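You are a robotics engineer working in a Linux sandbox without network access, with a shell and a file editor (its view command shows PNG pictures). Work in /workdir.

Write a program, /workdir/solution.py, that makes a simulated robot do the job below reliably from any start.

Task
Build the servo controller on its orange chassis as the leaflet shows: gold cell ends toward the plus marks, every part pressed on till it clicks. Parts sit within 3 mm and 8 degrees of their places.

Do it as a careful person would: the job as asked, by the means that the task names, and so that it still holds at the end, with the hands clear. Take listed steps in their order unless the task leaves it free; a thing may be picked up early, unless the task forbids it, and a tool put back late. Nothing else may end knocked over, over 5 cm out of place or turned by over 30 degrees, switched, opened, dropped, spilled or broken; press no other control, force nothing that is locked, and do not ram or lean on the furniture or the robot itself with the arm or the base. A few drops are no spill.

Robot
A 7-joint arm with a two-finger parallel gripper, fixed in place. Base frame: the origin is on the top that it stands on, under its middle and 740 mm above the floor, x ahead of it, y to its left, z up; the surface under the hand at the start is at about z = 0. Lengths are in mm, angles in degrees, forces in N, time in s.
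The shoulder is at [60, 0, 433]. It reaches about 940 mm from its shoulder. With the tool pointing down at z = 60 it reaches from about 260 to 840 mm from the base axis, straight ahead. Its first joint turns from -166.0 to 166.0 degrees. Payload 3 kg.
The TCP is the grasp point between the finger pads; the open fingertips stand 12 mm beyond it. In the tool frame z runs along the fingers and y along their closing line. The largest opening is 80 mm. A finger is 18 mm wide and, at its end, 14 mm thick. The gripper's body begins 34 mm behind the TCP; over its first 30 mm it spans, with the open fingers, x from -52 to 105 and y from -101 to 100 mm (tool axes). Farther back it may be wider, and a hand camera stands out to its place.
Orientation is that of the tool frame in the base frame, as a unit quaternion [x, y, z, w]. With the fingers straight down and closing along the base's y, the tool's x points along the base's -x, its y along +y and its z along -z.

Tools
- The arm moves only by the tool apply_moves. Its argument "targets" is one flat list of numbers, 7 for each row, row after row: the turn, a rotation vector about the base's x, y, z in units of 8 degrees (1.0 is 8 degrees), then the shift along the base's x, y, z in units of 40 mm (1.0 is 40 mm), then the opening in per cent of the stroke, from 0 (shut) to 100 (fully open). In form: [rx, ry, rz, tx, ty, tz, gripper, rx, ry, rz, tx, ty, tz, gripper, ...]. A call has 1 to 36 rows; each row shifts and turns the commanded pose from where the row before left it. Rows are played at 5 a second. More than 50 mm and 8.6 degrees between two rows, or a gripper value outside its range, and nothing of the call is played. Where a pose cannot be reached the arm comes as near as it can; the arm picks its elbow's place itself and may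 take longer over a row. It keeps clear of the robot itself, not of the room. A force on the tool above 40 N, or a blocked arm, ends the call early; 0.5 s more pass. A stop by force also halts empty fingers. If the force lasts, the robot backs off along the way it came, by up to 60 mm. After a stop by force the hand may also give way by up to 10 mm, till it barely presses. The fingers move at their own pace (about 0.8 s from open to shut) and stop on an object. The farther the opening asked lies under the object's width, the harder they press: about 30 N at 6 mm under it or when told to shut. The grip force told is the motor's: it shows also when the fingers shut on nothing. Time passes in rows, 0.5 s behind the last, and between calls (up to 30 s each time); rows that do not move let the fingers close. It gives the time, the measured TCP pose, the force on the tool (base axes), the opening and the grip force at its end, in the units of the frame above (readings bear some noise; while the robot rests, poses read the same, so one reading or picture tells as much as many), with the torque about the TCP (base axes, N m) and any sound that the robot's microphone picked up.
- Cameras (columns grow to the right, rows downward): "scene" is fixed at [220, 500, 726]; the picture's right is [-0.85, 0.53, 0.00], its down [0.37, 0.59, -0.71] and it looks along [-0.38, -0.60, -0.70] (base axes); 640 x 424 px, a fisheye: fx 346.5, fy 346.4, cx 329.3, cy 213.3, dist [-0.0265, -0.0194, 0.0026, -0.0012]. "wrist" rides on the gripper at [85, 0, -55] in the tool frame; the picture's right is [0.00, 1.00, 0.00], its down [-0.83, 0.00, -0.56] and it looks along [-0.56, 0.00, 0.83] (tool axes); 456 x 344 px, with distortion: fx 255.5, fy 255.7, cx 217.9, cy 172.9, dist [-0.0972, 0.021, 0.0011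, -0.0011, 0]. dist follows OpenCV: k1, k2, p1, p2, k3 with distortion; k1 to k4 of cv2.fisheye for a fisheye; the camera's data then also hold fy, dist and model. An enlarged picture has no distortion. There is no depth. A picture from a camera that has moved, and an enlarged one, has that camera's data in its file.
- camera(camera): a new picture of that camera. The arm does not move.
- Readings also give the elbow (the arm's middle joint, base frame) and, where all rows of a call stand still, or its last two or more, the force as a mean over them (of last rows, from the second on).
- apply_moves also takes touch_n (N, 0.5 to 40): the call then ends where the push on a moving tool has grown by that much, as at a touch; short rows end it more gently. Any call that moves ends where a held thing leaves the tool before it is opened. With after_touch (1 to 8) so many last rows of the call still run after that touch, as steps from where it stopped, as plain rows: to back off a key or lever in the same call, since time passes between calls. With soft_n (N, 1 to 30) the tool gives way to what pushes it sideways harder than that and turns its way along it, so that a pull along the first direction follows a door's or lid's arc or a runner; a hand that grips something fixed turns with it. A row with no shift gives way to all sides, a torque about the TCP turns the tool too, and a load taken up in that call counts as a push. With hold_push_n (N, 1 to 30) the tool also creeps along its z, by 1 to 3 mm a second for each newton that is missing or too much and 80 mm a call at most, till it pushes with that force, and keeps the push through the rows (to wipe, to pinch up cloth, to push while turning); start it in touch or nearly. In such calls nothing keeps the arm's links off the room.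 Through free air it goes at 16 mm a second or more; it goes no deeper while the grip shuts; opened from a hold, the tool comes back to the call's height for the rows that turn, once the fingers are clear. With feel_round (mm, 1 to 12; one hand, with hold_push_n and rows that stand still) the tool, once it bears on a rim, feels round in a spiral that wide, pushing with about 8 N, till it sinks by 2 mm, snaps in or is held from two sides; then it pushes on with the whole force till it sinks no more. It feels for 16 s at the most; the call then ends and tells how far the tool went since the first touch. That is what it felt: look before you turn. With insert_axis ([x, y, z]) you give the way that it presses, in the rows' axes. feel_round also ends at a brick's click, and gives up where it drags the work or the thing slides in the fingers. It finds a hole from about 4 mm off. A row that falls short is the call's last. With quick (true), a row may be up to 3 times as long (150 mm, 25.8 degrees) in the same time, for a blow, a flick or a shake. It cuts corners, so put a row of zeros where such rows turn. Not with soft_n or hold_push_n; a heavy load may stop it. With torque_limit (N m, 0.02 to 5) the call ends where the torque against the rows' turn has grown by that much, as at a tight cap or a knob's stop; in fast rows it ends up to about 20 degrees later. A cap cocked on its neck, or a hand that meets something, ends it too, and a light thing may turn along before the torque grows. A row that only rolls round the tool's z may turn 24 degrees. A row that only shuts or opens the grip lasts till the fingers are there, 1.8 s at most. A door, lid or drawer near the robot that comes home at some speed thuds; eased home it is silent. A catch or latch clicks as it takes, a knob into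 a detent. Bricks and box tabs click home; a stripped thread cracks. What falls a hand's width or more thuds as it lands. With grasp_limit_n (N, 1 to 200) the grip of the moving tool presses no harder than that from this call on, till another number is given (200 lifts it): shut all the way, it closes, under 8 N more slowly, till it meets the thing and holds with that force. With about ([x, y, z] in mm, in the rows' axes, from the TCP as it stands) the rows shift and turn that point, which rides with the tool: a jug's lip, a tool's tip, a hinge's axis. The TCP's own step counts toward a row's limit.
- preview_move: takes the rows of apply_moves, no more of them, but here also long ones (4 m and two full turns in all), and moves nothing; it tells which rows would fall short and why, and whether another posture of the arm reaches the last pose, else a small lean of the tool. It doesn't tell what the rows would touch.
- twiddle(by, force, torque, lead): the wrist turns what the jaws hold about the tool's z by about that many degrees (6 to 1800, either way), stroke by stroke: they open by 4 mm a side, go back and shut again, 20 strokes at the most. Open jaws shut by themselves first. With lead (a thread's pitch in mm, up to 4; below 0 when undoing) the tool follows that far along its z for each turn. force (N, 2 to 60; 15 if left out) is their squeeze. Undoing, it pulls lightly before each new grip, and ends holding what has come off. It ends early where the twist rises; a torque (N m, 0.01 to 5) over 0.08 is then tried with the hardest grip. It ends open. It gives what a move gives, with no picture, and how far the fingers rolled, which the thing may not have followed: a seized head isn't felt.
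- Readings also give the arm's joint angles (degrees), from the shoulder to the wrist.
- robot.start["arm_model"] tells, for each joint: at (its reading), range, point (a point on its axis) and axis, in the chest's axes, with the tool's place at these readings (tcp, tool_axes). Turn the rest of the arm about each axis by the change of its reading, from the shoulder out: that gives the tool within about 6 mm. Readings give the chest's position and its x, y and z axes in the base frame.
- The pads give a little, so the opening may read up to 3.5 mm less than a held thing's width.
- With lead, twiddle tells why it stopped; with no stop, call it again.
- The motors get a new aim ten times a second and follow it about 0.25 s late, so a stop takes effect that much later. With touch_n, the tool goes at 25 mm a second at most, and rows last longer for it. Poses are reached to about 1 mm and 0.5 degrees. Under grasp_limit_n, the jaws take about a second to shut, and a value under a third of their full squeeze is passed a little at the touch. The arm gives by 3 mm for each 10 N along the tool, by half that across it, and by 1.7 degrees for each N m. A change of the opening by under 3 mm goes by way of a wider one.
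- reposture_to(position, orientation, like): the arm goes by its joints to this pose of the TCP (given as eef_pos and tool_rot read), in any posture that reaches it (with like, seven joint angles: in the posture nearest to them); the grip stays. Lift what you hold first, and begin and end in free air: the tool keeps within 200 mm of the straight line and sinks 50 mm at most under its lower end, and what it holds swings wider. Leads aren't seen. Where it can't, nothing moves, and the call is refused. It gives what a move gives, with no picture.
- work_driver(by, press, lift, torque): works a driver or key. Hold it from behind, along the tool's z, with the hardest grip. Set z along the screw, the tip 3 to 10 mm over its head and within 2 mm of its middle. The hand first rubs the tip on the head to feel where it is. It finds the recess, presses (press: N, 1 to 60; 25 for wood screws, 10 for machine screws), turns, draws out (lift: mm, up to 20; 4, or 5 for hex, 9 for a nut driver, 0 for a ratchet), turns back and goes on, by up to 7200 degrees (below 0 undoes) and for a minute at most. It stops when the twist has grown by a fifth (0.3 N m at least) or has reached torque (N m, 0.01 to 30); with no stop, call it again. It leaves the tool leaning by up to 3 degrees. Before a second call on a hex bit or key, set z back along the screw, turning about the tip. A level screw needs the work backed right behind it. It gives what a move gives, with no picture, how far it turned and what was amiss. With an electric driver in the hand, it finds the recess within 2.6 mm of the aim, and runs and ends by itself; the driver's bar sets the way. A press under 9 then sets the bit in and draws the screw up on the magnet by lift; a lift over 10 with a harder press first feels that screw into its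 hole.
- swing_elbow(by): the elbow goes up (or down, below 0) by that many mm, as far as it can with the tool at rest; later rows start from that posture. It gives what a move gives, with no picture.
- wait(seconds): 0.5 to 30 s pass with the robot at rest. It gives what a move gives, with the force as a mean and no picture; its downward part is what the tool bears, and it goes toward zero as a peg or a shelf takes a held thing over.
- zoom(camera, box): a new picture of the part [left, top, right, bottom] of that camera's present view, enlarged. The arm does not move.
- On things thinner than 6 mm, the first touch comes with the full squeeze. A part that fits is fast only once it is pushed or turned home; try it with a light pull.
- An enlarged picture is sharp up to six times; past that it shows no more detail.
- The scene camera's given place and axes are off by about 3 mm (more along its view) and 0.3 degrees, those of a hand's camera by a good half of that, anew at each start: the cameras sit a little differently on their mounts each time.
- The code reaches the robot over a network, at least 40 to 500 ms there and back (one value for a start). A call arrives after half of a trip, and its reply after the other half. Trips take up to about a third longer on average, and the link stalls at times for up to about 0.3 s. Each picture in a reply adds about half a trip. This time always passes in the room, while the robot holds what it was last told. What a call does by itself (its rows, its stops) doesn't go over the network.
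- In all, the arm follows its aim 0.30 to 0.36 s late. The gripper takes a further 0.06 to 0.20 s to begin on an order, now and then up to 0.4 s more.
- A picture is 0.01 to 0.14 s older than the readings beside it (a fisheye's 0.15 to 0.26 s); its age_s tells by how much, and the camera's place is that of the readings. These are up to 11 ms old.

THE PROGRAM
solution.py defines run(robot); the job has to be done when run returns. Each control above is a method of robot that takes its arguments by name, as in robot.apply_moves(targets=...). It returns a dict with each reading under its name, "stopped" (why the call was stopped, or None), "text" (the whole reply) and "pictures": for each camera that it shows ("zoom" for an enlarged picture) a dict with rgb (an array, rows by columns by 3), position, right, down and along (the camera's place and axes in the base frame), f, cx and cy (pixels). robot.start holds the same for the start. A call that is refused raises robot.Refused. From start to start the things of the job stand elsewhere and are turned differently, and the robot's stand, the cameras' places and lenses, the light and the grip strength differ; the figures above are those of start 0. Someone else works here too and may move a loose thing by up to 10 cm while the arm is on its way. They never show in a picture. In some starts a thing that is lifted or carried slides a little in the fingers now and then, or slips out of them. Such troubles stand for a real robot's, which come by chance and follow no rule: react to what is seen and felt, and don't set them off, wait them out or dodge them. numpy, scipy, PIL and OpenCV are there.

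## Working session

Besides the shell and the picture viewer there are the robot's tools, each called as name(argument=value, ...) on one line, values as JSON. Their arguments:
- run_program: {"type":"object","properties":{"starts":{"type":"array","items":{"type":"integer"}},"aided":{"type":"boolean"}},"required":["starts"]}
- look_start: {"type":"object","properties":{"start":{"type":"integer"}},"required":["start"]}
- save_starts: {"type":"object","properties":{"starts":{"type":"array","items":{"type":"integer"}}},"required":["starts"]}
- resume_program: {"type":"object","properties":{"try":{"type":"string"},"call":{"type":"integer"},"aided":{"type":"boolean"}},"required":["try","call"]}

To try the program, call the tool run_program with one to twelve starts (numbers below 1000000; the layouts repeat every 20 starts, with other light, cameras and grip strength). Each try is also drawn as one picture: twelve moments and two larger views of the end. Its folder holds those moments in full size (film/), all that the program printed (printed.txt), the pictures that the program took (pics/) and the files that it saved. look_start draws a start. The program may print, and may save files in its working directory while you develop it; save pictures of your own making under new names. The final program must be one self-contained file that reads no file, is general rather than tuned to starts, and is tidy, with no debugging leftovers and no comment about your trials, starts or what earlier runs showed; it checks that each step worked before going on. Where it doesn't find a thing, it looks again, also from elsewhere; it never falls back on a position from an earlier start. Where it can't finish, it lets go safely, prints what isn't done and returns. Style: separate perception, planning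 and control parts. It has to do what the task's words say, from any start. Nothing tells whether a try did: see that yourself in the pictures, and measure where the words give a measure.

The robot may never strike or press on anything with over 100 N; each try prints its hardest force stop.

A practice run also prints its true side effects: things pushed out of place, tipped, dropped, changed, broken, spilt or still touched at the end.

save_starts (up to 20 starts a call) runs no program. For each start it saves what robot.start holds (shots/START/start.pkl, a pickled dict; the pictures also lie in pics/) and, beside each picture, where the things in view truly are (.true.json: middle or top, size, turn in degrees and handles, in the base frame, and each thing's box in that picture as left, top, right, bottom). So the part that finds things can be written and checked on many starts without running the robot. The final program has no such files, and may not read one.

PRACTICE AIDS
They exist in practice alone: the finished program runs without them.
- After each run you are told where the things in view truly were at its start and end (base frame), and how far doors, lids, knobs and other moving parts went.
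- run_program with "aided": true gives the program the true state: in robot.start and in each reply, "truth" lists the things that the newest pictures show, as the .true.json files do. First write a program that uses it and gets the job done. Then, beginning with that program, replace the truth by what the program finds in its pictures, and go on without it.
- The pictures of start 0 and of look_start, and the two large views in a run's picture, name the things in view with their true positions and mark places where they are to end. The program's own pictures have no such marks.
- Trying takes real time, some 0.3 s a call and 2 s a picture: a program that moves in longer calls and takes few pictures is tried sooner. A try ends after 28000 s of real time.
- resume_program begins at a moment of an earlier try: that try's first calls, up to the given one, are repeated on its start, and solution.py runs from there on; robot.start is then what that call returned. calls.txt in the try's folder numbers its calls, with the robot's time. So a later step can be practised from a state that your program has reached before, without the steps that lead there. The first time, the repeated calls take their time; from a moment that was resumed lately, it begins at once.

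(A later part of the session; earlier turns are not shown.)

```bash
cd /workdir; ls; ls src dev; wc -l src/*; cat build.sh; cat res.sh; cat brief.sh
```

```text
__pycache__
brief.sh
build.sh
dbrief.sh
dev
m_scene.png
pics
res.sh
runs
shots
solution.py
src
src_bak1
src_bak2
src_bak3
src_bak4
src_bak5
src_bak6
src_bak7
src_bak8
start0
dev:
all.pkl
base.pkl
base.py
cases.pkl
cmp.py
collect.py
d1.txt
d2.txt
devlog.py
drops.py
dry.py
e1.py
e40.py
e41.py
e42.py
e43.py
e50.py
e51.py
e52.py
e53.py
e54.py
ed.py
exp1.py
exp2.py
exp3.py
exp4.py
few.py
kin.py
kin0.py
l1.png
l2.png
l3.png
l4.png
leaf.png
lib.py
m.png
m2.png
mech.py
mech2.py
mount0.npy
o1.txt
resume.py
shut.pkl
stats.py
stats2.py
t.py
t1.py
t10.py
t11.py
t12.py
t13.py
t14.py
t15.py
t16.py
t17.py
t18.py
t19.py
t2.py
t20.py
t21.py
t22.py
t23.py
t24.py
t25.py
t26.py
t27.py
t3.py
t30.py
t31.py
t32.py
t33.py
t34.py
t35.py
t36.py
t37.py
t38.py
t39.py
t4.py
t5.py
t50.py
t51.py
t52.py
t53.py
t54.out
t54.py
t55.py
t56.py
t57.py
t6.py
t7.py
t8.py
t9.py
util.py
v1.pkl
v2.pkl
v3.pkl

src:
a_geometry.py
b_kit.py
b_shapes.py
c_search.py
c_vision.py
c_world.py
d_arm.py
e_plan.py
f_control.py
g_job.py
   161 src/a_geometry.py
    97 src/b_kit.py
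   134 src/b_shapes.py
   251 src/c_search.py
   212 src/c_vision.py
   146 src/c_world.py
   188 src/d_arm.py
   332 src/e_plan.py
   125 src/f_control.py
   422 src/g_job.py
  2068 total
#!/bin/bash
cd /workdir/src
F="a_geometry.py b_shapes.py b_kit.py c_vision.py c_search.py c_world.py d_arm.py e_plan.py f_control.py g_job.py"
if [ "$1" = final ]; then cat $F | grep -v '# DEV$' | sed 's/  # FINAL$//' > ../solution.py; else cat $F ../dev/devlog.py $1 | grep -v '# FINAL$' > ../solution.py; fi
python -m py_compile ../solution.py
#!/bin/bash
# res.sh folder call
printf "\nRESUME = ('$1', $2)\n" > /workdir/dev/resume.py
/workdir/build.sh ../dev/resume.py
#!/bin/bash
# only the unusual lines of a run
for r in "$@"; do echo "#### $r"; grep -v -E '\]  hover 0\.[6-9]|\]   z .* 0\.[6-9][0-9]?$|\]  seat |plus|REFUSED|\] DEV|call [0-9]+ (None stopped in row [0-9]+: the force on the tool changed|snap )|\]   in  |force before|\]   press .* 1$|\]   shut.* 0\.[6-9][0-9]? |found .* 0\.[7-9][0-9]? |^  |   hold|\] chassis|park at|CHECK' runs/$r/log.txt | cut -c1-${W:-170} | awk '/\] == /{printf "%s ", $3"@"$NF; p=1; next} /\]   touch/{printf "t "; p=1; next} {if(p)print ""; p=0; print}' | head -${N:-30}; echo; done
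```

```bash
cd /workdir; cat src/f_control.py; cat src/g_job.py
```

```text
# ======================================================================================
# Control: the arm and its camera
# ======================================================================================

class Arm:
    """The robot's controls, with the pose that it was last told (aim) and what it reads.

    The mishaps are what may end a step early: a failed check, a refused call, or a fit with nothing to work on.
    """

    def __init__(self, robot):
        self.robot, self.opening, self.mount = robot, 80.0, TOOL_TO_CAMERA
        self.clicks, self.pops, self.camera_biases, self.balance = 0, 0, [], WhiteBalance()
        self.mishaps = (Trouble, robot.Refused, ValueError, IndexError)
        self.note(robot.start)
        self.aim = self.tool

    def note(self, reply):
        self.tool = pose(reply['eef_pos'])
        self.tool[:3, :3] = Rotation.from_quat(reply['tool_rot']).as_matrix()
        self.posture, self.width = np.array(reply['joint angles'], float), reply['gripper_width']
        self.force = np.array(reply.get('mean force', reply['wrist_force']), float)
        return self.listen(reply)

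    def listen(self, reply):
        """Count the parts that were heard to snap on, and those that popped off."""
        self.clicks += len(re.findall('snap|click', str(reply.get('heard'))))
        self.pops += len(re.findall('pop', str(reply.get('heard'))))
        if reply.get('heard') or reply.get('stopped'): log('    call', W[0].calls, reply.get('heard'), str(reply.get('stopped'))[:100], self.force)  # DEV
        return reply

    def move(self, T=None, opening=None, step=25.0, rests=0, **options):
        """Go straight to T, by step mm a row, and rest there; tells whether nothing stopped the arm."""
        start, T = self.aim, self.aim if T is None else T
        self.opening = self.opening if opening is None else min(opening, 80.0)
        shift, turn, grip = T[:3, 3] - start[:3, 3], turn_between(start, T), self.opening / 0.8
        count = int(np.clip(np.ceil(max(norm(shift) / step, norm(turn) / 5)), 1, 36 - rests))
        rows = [*turn / 8 / count, *shift / 40 / count, grip] * count + [0, 0, 0, 0, 0, 0, grip] * rests
        reply = self.note(self.robot.apply_moves(targets=[float(x) for x in rows], **options))
        self.aim = T
        if "on the row's line" in str(reply['stopped']):
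            share = np.clip(dot(self.tool[:3, 3] - start[:3, 3], shift) / max(shift @ shift, 1e-6), 0, 1)
            self.aim = shifted(T, *(share - 1) * shift)
        elif reply['stopped'] or 'hold_push_n' in options or apart(self.tool, T) > 4 + 0.35 * norm(self.force):
            log('    short', W[0].calls, (self.tool - T)[:3, 3], self.force, shift, turn, self.posture, '' if reply['stopped'] else reply['text'][:600].replace(chr(10), ' | '))  # DEV
            self.aim = self.tool
            return False
        return not reply['stopped']

    def go(self, T=None, opening=None, **options):
        """A move that nothing should stop."""
        if not self.move(T, opening, **options):
            raise Trouble('the arm was stopped on its way')

    def ease_down(self, level, most):
        """Step down to this level or till something clicks; tells whether the tool bore less than most newtons."""
        unloaded = self.force[2]
        while self.tool[2, 3] > level + 0.5 and not self.clicks:
            before, heard = self.force[2] - unloaded, self.clicks  # DEV
            if self.force[2] - unloaded > most or self.aim[2, 3] < level - 0.4 * most - 2:
                return False
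            if not self.move(shifted(self.aim, z=-0.9), rests=2):
                return False
            if self.clicks != heard: log('   force before/after', round(before, 1), self.force, 'z', round(self.tool[2, 3] - level, 1))  # DEV
        return True

    def swing(self, goal, longest=70.0):
        """Go to a posture on the straight way in joint space, in legs short enough for the robot to keep to it."""
        change = abs(goal - self.posture) * (1, 1, 1, 1, 1, 1, 0.55)
        for q in np.linspace(self.posture, goal, int(change.max() / longest) + 2)[1:]:
            T = link_frames(q)[0, 7]
            try:
                reply = self.note(self.robot.reposture_to(
                    position=T[:3, 3].tolist(), orientation=Rotation.from_matrix(T[:3, :3]).as_quat().tolist(),
                    like=q.tolist()))
            except self.robot.Refused:
                log('REFUSED', round(longest), self.posture, q, str(sys.exc_info()[1])[:150], self.width)  # DEV
                if longest > 10:
                    self.swing(q, longest / 3)
                elif not self.move(T):
                    raise Trouble('the arm found no way')
                continue
            self.aim = self.tool if reply['stopped'] else T
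            if reply['stopped']:
                raise Trouble(f'the arm was stopped: {reply["stopped"]}')
            if abs(q - self.posture).max() > 10: log('DEV', q, self.posture)  # DEV

    def travel(self, strokes, room, load=Boxes()):
        """Go to where the first of the strokes that can be got to begins, and return that stroke."""
        for stroke, loft in zip(itertools.cycle(strokes), (50, 80, 120, 160)):
            if not len(load.frames) and self.opening > stroke.opening + 3:
                self.move(opening=stroke.opening)
            way = plan_way(self.posture, stroke.posture, HAND_BODY + fingers(self.width) + load, room, loft)
            if way is not None:
                for posture in way:
                    self.swing(posture)
                if apart(self.aim, stroke.poses[0]) < 15:
                    return stroke
        raise Trouble('there is no clear way for the arm')

    def look(self):
        """A new picture. The camera's told pose is quieter than the tool's reading; its steady bias is taken out."""
        picture = self.listen(self.robot.camera(camera='wrist'))['pictures']['wrist']
        told = pose(picture['position'])
        told[:3, :3] = Rotation.from_matrix(np.c_[picture['right'], picture['down'], picture['along']]).as_matrix()
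        tool = told @ inv(TOOL_TO_CAMERA)
        self.camera_biases.append([*(told - self.tool @ TOOL_TO_CAMERA)[:3, 3], *turn_between(self.tool, tool)])
        bias = np.mean(self.camera_biases, axis=0)
        tool = pose(told[:3, 3]) @ twist(-bias) @ pose(-told[:3, 3]) @ tool
        self.balance.learn(picture['rgb'])
        self.wide = View(picture, tool, self.mount, self.width, self.balance.cast)
        keep(picture, self)  # DEV
        return self.wide

    def zoom(self, points):
        """An enlarged picture round these points, from where the last look was taken."""
        size = np.array([self.wide.width, self.wide.height], float)
        pixels = np.clip(self.wide.project(points), 0, size)
        half = size / 2 * np.clip(((np.ptp(pixels, axis=0) + 8) / size).max(), 1 / 6, 1)
        middle = np.clip((pixels.min(0) + pixels.max(0)) / 2, half, size - half)
        reply = self.listen(self.robot.zoom(camera='wrist', box=np.r_[middle - half, middle + half].tolist()))
        keep(reply['pictures']['zoom'], self)  # DEV
        return View(reply['pictures']['zoom'], self.wide.tool, self.mount, self.width, self.balance.cast)


# ======================================================================================
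# Control: the job
# ======================================================================================

BEARINGS = (0, -40, -80, 40, 80)
LINE_UP = 18.0
TRIES = 16
FEELERS = 24


class Scout:
    """Moves the camera about to learn where things are."""

    def __init__(self, arm, bench):
        self.arm, self.bench = arm, bench

    def look_from(self, options, target, room):
        """A picture from the best of the (cost, tool pose) options, or None if the arm gets to none of them."""
        try:
            self.arm.travel(plan_look(options, target, room, self.arm.posture), room)
        except Trouble as trouble:
            print(f'Could not look at {np.round(target[:2])}: {trouble}')
            return None
        return self.arm.look()

    def look_at(self, target, distance, yaw, lean, room):
        """A picture of the target from above, with the hand turned by about the yaw and leaning by about this much."""
        return self.look_from([(abs(turn) + abs(pitch - lean), aimed_at(target, distance, yaw + turn, pitch))
                               for turn in (0, 20, -20, 40, -40) for pitch in (0, 22, 40)], target, room)

    def overlook(self, bearing, radius, room):
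        """A picture of the bench in this direction, from high up."""
        target = carry(pose((60, 0, 0), bearing), (radius, 0, 0))
        return self.look_from([(abs(turn) / 3 + (30 - pitch), aimed_at(target, 520, bearing + turn, pitch))
                               for turn in (0, 30, -30, 60, -60) for pitch in (30, 20, 8)], target, room)

    def survey(self):
        """Sweep over the bench, keeping above everything and over wood that has been seen, and find the chassis."""
        bench, best = self.bench, (LIKELY, None)
        self.arm.move(shifted(self.arm.aim, z=max(330 - self.arm.aim[2, 3], 0)))
        bench.views.append(self.arm.look())
        for offset, radius in ((0, 340), (15, 420), (-15, 260)):
            for bearing in BEARINGS:
                bench.map_out()
                view = self.overlook(bearing + offset, radius, bench.room() + all_below(275))
                if view is not None:
                    bench.views.append(view)
                    for spot in blobs(view, CHASSIS) if best[0] < 0.75 else []:
                        best = max(best, locate(view, CHASSIS, spot), key=score_of)
            if best[1] is not None:
                bench.chassis = best[1]
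                bench.map_out()
                bench.find_leaflet()
                bench.map_out()
                return
        raise Trouble('the chassis was not found')

    def measure_chassis(self):
        """Look at the chassis from all round, for its exact place, the camera's mount and the plus marks."""
        bench, views = self.bench, []
        for turn in range(0, 360, 45):
            distance, lean = (150, 0) if turn % 90 else (260, 40)
            middle = carry(bench.chassis, (0, -10, PLATE_TOP))
            views += filter(None, [self.look_at(middle, distance, heading(bench.chassis) + turn, lean, bench.room())])
        if len(views) < 4:
            raise Trouble('the chassis could not be seen from enough sides')
        bench.chassis, self.arm.mount = calibrate(CHASSIS, bench.chassis, views, self.arm.mount)
        log('chassis', bench.chassis[:3, 3], heading(bench.chassis), (self.arm.mount - TOOL_TO_CAMERA)[:3, 3], turn_between(TOOL_TO_CAMERA, self.arm.mount), len(views), [round(likeness(v, CHASSIS, bench.chassis), 2) for v in views])  # DEV
        if np.median([likeness(view, CHASSIS, bench.chassis) for view in views]) < LIKELY:
            raise Trouble('the chassis does not look as it should')
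        for cell in (part for part in bench.parts if part.shape is CELL):
            if plus_end(views, bench.chassis, cell.seat[0, 3]) < 0:
                cell.seat = cell.seat @ pose(yaw=180)

    def scan(self, search):
        """Enlarge each patch of the last picture that may be one of the parts searched for."""
        zooms = []
        for shape, spot in search.leads(self.arm.wide):
            span = max(0.7 * shape.size.max(), 30)
            view = next((old for at, size, old in zooms if size == span and norm((at - spot)[:2]) < 0.35 * span), None)
            if view is None:
                view = self.arm.zoom(spot + CUBE * (span, span, 10))
                zooms.append((spot, span, view))
            search.judge(view, shape, spot)

    def take_stock(self):
        """Find the loose parts and the cell rest."""
        bench, rest = self.bench, Part('cell rest', CELL_REST)
        search = Search(bench.parts + [rest], bench.assembly(fine=True), OWN_BODY + bench.leaflet + bench.walls)
        for bearing in (0, -35, -70, 35, 70):
            view = self.overlook(bearing, 330, bench.room())
            if view is not None:
                bench.views.append(view)
                self.scan(search)
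        for thing, sighting in search.best(LIKELY):
            thing.place = sighting.place
            log('found', thing.name, round(sighting.score, 2), thing.place[:2, 3], round(heading(thing.place)), truth(thing, thing.place))  # DEV
        if rest.place is not None:
            bench.cell_rest = CELL_REST.boxes.at(rest.place)
        for part in (part for part in bench.parts if part.place is not None):
            part.place = bench.settled(part.shape, part.place)
        bench.map_out()
        keep_map(bench)  # DEV

    def dump(self):  # DEV
        self.arm.move(opening=80, rests=3); self.arm.look(); log('TRUTH', [(t['name'], carry(inv(self.bench.chassis), t['centre']), t['tilt']) for t in (W[0].truth or []) if not any(p.place is not None and norm(carry(p.place, p.shape.middle) - t['centre']) < 4 for p in self.bench.parts) and norm(carry(inv(self.bench.chassis), t['centre'])) < 300 and 'rest' not in t['name'] and 'leaf' not in t['name'] and 'chassis' not in t['name']])  # DEV
  # DEV
    def sweep(self, part, room):
        """Pictures (None if one fails) round where a part was last seen, of all the bench, then from other sides."""
        yaw = heading(self.arm.tool) + 180
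        nearby = [] if part.last_seen is None else [part.last_seen[:3, 3] * (1, 1, 0)]
        for near, turn in itertools.product(nearby, (0, 90)):
            yield self.look_at(near, 330 + turn, yaw + turn, 30, room)
        for radius, bearing in itertools.product((300, 520), (0, -45, -90, 45, 90)):
            yield self.overlook(bearing + CHANCE.uniform(-15, 15), radius + CHANCE.uniform(-50, 50), room)
        for near, turn in itertools.product(nearby, (0, 90, 180, 270)):
            yield self.look_at(near, 300, yaw + turn, 0, room)

    def inspect(self, part, spot, room):
        """Look at a spot from all round; returns the likeness and the pose of the part's best fit there."""
        bench, shape, views, yaw = self.bench, part.shape, [], heading(self.arm.tool) + 180
        for turn, lean in ((0, 0), (90, 40), (120, 0), (240, 0)):
            if self.look_at(spot, 230 + shape.size.max(), yaw + turn, lean, room):
                views.append(self.arm.zoom(spot + CUBE * (shape.size.max() / 2 + 20)))
                views[-1].screens = bench.screens(part, spot)
                bench.mute_known(views[-1], shape)
        seeds = [T for T in (bench.chassis @ part.seat, part.last_seen)
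                 if T is not None and norm(carry(T, shape.middle) - spot) < 25 + shape.size.max() / 2]
        keep_inspection(part, spot, bench, len(views))  # DEV
        return fit_freely(views, shape, spot, seeds) if len(views) > 1 else (0.0, None)

    def seek(self, part):
        """Find a part anew, however and wherever it lies. The longer that takes, the weaker the leads it follows."""
        bench, shape, visited, best = self.bench, part.shape, [], (0.0, None)
        room = bench.room() + all_below(70 + shape.size.max() / 3)
        above = [] if part.last_seen is None else [carry(part.last_seen, shape.middle) + 20 * UP]
        leads = [bench.lead(part, 0.6, np.r_[point[:2], shape.size.min() / 2], point) for point in above]
        for bar, view in itertools.zip_longest(np.linspace(0.55, 0.2, 20), self.sweep(part, room)):
            if view is not None:
                bench.mute_known(view, shape)
                leads += [bench.lead(part, *patch, view.camera[:3, 3]) for patch in new_patches(view, shape)]
            leads = [lead for lead in leads if all(norm(lead[1] - at) > 14 + shape.size.max() / 3 for at in visited)]
            strength, spot = max(leads, key=lambda lead: lead[0], default=(0, None))
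            log('  seek', part.name, [(round(float(s), 2), p.round()) for s, p in sorted(leads, key=lambda l: -l[0])[:3]])  # DEV
            if strength > bar:
                visited.append(spot)
                fit = self.inspect(part, spot, room)
                if fit[1] is not None: log('  inspect', round(fit[0], 2), carry(fit[1], shape.middle), 'tilt', round(tilt(fit[1])), truth(part, fit[1]), 'cpu', clock())  # DEV
                best = max(best, fit, key=score_of)
            if best[0] > 0.53 + 0.35 * bar:
                bench.note(part, bench.settled(shape, shape.levelled(shape.unrolled(best[1]), 5)))
                return bench.map_out()


@dataclass
class Hold:
    """A part in the fingers, with the pose that it rested in, the tool's pose in the part's frame, and the opening."""
    part: Part
    rest: np.ndarray
    grasp: np.ndarray
    width: float

    @property
    def load(self):
        return self.part.shape.bounds.at(inv(self.grasp))


class Fitter:
    """Takes the parts and presses them on."""

    def __init__(self, arm, bench, scout):
        self.arm, self.bench, self.scout, self.hold = arm, bench, scout, None

    def fit(self, part):
        """Get one part on, trying again after a mishap; after every second one, the part is looked for afresh."""
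        failures = 0
        for attempt in range(TRIES):
            try:
                if attempt:
                    self.recover()
                if failures >= 2 and not part.fitted:
                    self.bench.note(part, None)
                failures %= 2
                if part.fitted or self.advance(part):
                    return self.mend()
            except self.arm.mishaps as trouble:
                print(f'Trouble with the {part.name}: {trouble}.')
                failures += 1
        raise Trouble(f'the {part.name} would not go on')

    def advance(self, part):
        """Take the next step with a part: find it, free it, set it upright or seat it; tells whether it is on."""
        arm, bench, lost = self.arm, self.bench, [other for other in self.bench.parts if other.place is None]
        for other in lost:
            self.scout.seek(other)
        if part.place is None:
            raise Trouble('it was not found')
        if part in lost and bench.in_seat(part) and not arm.pops:
            return self.press_on(part)
        grips = next_grasps(part, part.place, bench, arm.posture)
        if not grips and tilt(part.place) < TOPPLE:
            raise Trouble('the hand cannot get to its seat')
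        picks = plan_pick(part, part.place, grips, bench, arm.posture) if not 8 < tilt(part.place) < TOPPLE else []
        if not picks:
            self.fetch(part)
        elif self.take(part, picks):
            return self.seat(part) if tilt(self.hold.rest) < TOPPLE else self.park()

    def retire(self):
        """End with empty fingers, well above the work."""
        arm = self.arm
        try:
            self.recover()
        except arm.mishaps:
            if self.hold:
                arm.move(shifted(arm.aim, z=-arm.aim[2, 3]), step=10, touch_n=3)
                arm.move(opening=arm.width + RELEASE, rests=2)
        arm.move(shifted(arm.aim, z=max(180 - arm.aim[2, 3], 0)), step=12)

    def recover(self):
        """Rise clear of the work and set down what the fingers still hold; what does not come along is left."""
        arm, hold, began = self.arm, self.hold, self.arm.tool
        above = shifted(arm.aim, z=max(150 - arm.aim[2, 3], 0))
        risen = arm.move(above, step=12, rests=4)
        if hold and (not risen or arm.width < hold.width - 4):
            print(f'The {hold.part.name} is no longer in the fingers.')
            hold.part.last_seen, self.hold = began @ inv(hold.grasp), None
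            arm.move(opening=hold.width + RELEASE, rests=2)
            arm.move(above, step=12)
            self.scout.dump()  # DEV
        elif hold:
            self.park()

    def study(self, part, slack=6.0):
        """A new enlarged picture of a part."""
        self.arm.look()
        view = self.arm.zoom(carry(part.place, part.shape.middle + (part.shape.size / 2 + slack) * CUBE))
        view.screens = self.bench.screens(part, part.place[:3, 3])
        return view

    def close_in(self, part, strokes):
        """Come down over the part, looking twice; returns the tool's poses down to the grip, or None if it moved."""
        arm, bench, planned = self.arm, self.bench, part.place
        stroke = arm.travel(strokes, bench.room())
        arm.go(stroke.poses[0], stroke.opening)
        views = [self.study(part, 12)]
        score, place = relocate(views[0], part.shape, planned)
        log(' hover', round(score, 2), round(stroke.cost), round(stroke.opening), arm.posture.round(), truth(part, planned))  # DEV
        if score < 0.5:
            print(f'The {part.name} is not where it was.')
            return bench.note(part, None)
        bench.note(part, place)
        if apart(part.place, planned) > 8 or norm(turn_between(planned, part.place)) > 12:
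            return bench.map_out()
        run = inv(planned) @ stroke.poses
        arm.go(part.place @ run[2], touch_n=6)
        views.append(self.study(part))
        place = refine(part.shape, part.place, views, (2, 1.5, 1, 0.6), (0, 1, 2, 5))
        log('  z', (place - part.place)[:3, 3], round(likeness(views[1], part.shape, place), 2))  # DEV
        place = refine(part.shape, bench.settled(part.shape, place), views, (1.5, 1, 0.6))
        if likeness(views[1], part.shape, place) < 0.5 and views[1].unscreened(carry(place, part.shape.middle))[0]:
            arm.go(stroke.poses[0])
            return bench.note(part, place if score > GOOD else None)
        part.place = place
        return place @ run

    def take(self, part, strokes):
        """Go down to the part, grip it and lift it; tells whether it was still there to be taken."""
        arm, poses = self.arm, self.close_in(part, strokes)
        if poses is None:
            return False
        opening = arm.opening
        if not (arm.move(poses[-2], touch_n=6) and arm.move(poses[-1], step=3, touch_n=4)):
            arm.move(poses[-2])
            arm.move(poses[0])
            raise Trouble('the fingers met something')
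        arm.move(opening=0, rests=3, grasp_limit_n=6)
        arm.move(rests=3, grasp_limit_n=200)
        part.place = squeezed(part.shape, part.place, arm.tool)[0]
        view = self.study(part)
        place = squeezed(part.shape, relocate(view, part.shape, part.place, (0, 1))[1], view.tool)[0]
        log('  shut', arm.width, (arm.tool - arm.aim)[:3, 3], (place - part.place)[:3, 3], turn_between(part.place, place), round(likeness(view, part.shape, place), 2), truth(part, place, arm.tool), 'in tool', (inv(view.tool) @ place)[:3, 3], round(heading(inv(view.tool) @ place), 1))  # DEV
        if arm.width < 0.6 * part.shape.size.min() and arm.width < part.width - 4:
            arm.move(opening=opening, rests=2)
            arm.move(poses[-2])
            arm.move(poses[0])
            raise Trouble('the fingers shut on nothing')
        self.hold = Hold(part, place, inv(place) @ view.tool, arm.width)
        self.bench.note(part, None)
        arm.go(poses[-2], step=6)
        arm.go(poses[0])
        arm.clicks = 0
        return True

    def check_hold(self):
        if self.arm.width < self.hold.width - 4:
            raise Trouble('the fingers have shut')

    def park(self, keep_off=Boxes()):
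        """Set the held part down on a free spot."""
        arm, hold = self.arm, self.hold
        strokes, _ = plan_parking(hold.part, hold.grasp, hold.rest, self.bench, arm.posture, keep_off)
        stroke = arm.travel(strokes, self.bench.room(), hold.load)
        log(' park at', stroke.target[:2, 3], 'lean', round(np.degrees(np.arccos(-0.99999 * stroke.poses[-1][2, 2]))))  # DEV
        self.check_hold()
        if arm.move(stroke.poses[-2], touch_n=3):
            arm.move(shifted(stroke.poses[-1], z=-3), step=1.5, touch_n=2.5)
        self.let_go(12)
        self.bench.note(hold.part, stroke.target)
        arm.go(shifted(arm.aim, z=12))
        arm.go(stroke.poses[0])
        self.mend()
        if tilt(hold.rest) > 8:
            self.bench.note(hold.part, None)

    def let_go(self, by):
        self.check_hold()
        self.hold = None
        self.arm.move(opening=self.arm.width + by, rests=2)

    def fetch(self, part, keep_off=Boxes(), depth=2):
        """Move a part to a spot from which it can be taken to its seat; or first one that is in its way."""
        picks = plan_fetch(part, self.bench, self.arm.posture, keep_off)
        if not picks and not depth:
            raise Trouble('there is no room to take it')
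        if not picks:
            other, needed = in_the_way(part, self.bench, self.arm.posture)
            print(f'The {other.name} is in the way of the {part.name}.')
            self.fetch(other, keep_off + needed, depth - 1)
        elif self.take(part, picks):
            self.park(keep_off)

    def seat(self, part):
        """Lower the held part into its seat, let go of it there, and press it on."""
        arm, bench, hold = self.arm, self.bench, self.hold
        centred = hold.grasp @ pose((0, carry(inv(hold.grasp), part.tip)[1], 0))
        stroke = arm.travel(plan_seating(part, centred, part.drop + 0.5, bench, arm.posture), bench.room(), hold.load)
        log(' seat', round(stroke.cost), arm.posture.round(), 'centred by', (inv(hold.grasp) @ centred)[:3, 3])  # DEV
        goal = stroke.target @ centred
        arm.go(shifted(goal, z=LINE_UP), touch_n=4)
        self.find_way_in(part, goal)
        self.let_go(RELEASE + 1)
        bench.note(part, stroke.target)
        arm.go(shifted(arm.aim, z=20), step=7)
        arm.go(shifted(goal, z=HOVER))
        return self.press_on(part)

    def find_way_in(self, part, goal):
        """Lower the held part till it is just over its seat; where it meets a rim, lift it and try beside that."""
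        arm, hole = self.arm, Hole()
        for _ in range(FEELERS):
            down = arm.ease_down(goal[2, 3] + part.drop, part.drag)
            self.check_hold()
            if arm.pops and not arm.clicks:
                raise Trouble('another part has popped off')
            if down:
                log('  in   ', (inv(goal) @ arm.tool)[:3, 3], arm.force @ goal[:3, :3])  # DEV
                return
            log('  touch', (inv(goal) @ arm.tool)[:3, 3], arm.force @ goal[:3, :3])  # DEV
            hole.missed((arm.tool - goal)[:2, 3], arm.force[:2])
            above = arm.tool[2, 3] - goal[2, 3] + 2
            arm.go(shifted(arm.aim, z=goal[2, 3] + above - arm.aim[2, 3]))
            arm.go(shifted(goal, *hole.likeliest(), above), rests=2)
        raise Trouble('it found no way in')

    def press_on(self, part):
        """Press a part that lies in its seat till it clicks, unless it has done so."""
        if not self.arm.clicks:
            self.press(part)
        if not self.arm.clicks:
            raise Trouble('it did not click')
        part.place = nearest_alike(part.shape, self.bench.chassis @ part.seat, part.place)
        part.fitted, self.arm.clicks = True, 0
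        return True

    def mend(self):
        """If parts were heard to pop off, press the fitted ones till as many have clicked; the board twice."""
        arm, fitted = self.arm, [part for part in self.bench.parts if part.fitted]
        for part in fitted + fitted[:1]:
            if arm.pops > 0:
                arm.clicks = 0
                self.press(part)
                arm.pops -= arm.clicks
        arm.pops = arm.clicks = 0

    def press(self, part):
        """Press on a part with the shut fingertips; gently, as a hard push near an end of the board levers that off."""
        arm, strokes = self.arm, plan_press(part, self.bench, self.arm.posture)
        if not strokes:
            return
        arm.go(opening=0)
        stroke = arm.travel(strokes, self.bench.room())
        arm.go(shifted(stroke.poses[-1], z=14), touch_n=4)
        arm.move(shifted(stroke.poses[-1], z=4), step=1, rests=2, touch_n=2)
        arm.ease_down(stroke.poses[-1][2, 3] - 7, part.drag + 2)
        log('  press', part.name, (arm.tool - stroke.poses[-1])[:3, 3], arm.force, arm.clicks)  # DEV
        arm.go(stroke.poses[0])


def run(robot):
    robot = Watched(robot)  # DEV
    arm = Arm(robot)
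    bench = Bench(arm.tool[:2, 3], robot.start['pictures']['scene']['position'])
    arm, bench = resumed(robot, arm, bench)  # DEV
    scout = Scout(arm, bench)
    fitter = Fitter(arm, bench, scout)
    try:
        if bench.chassis is None: scout.survey(); scout.measure_chassis(); scout.take_stock()  # DEV
        scout.survey()  # FINAL
        scout.measure_chassis()  # FINAL
        scout.take_stock()  # FINAL
        for part in bench.parts:
            if part.fitted: continue  # DEV
            checkpoint(part, arm, bench)  # DEV
            fitter.fit(part)
    except arm.mishaps as trouble:
        print(f'Giving up: {trouble}.')
    fitter.retire()
    left = [part.name for part in bench.parts if not part.fitted]
    print(f'Not fitted: {", ".join(left)}.' if left else 'The servo controller is built.')
```

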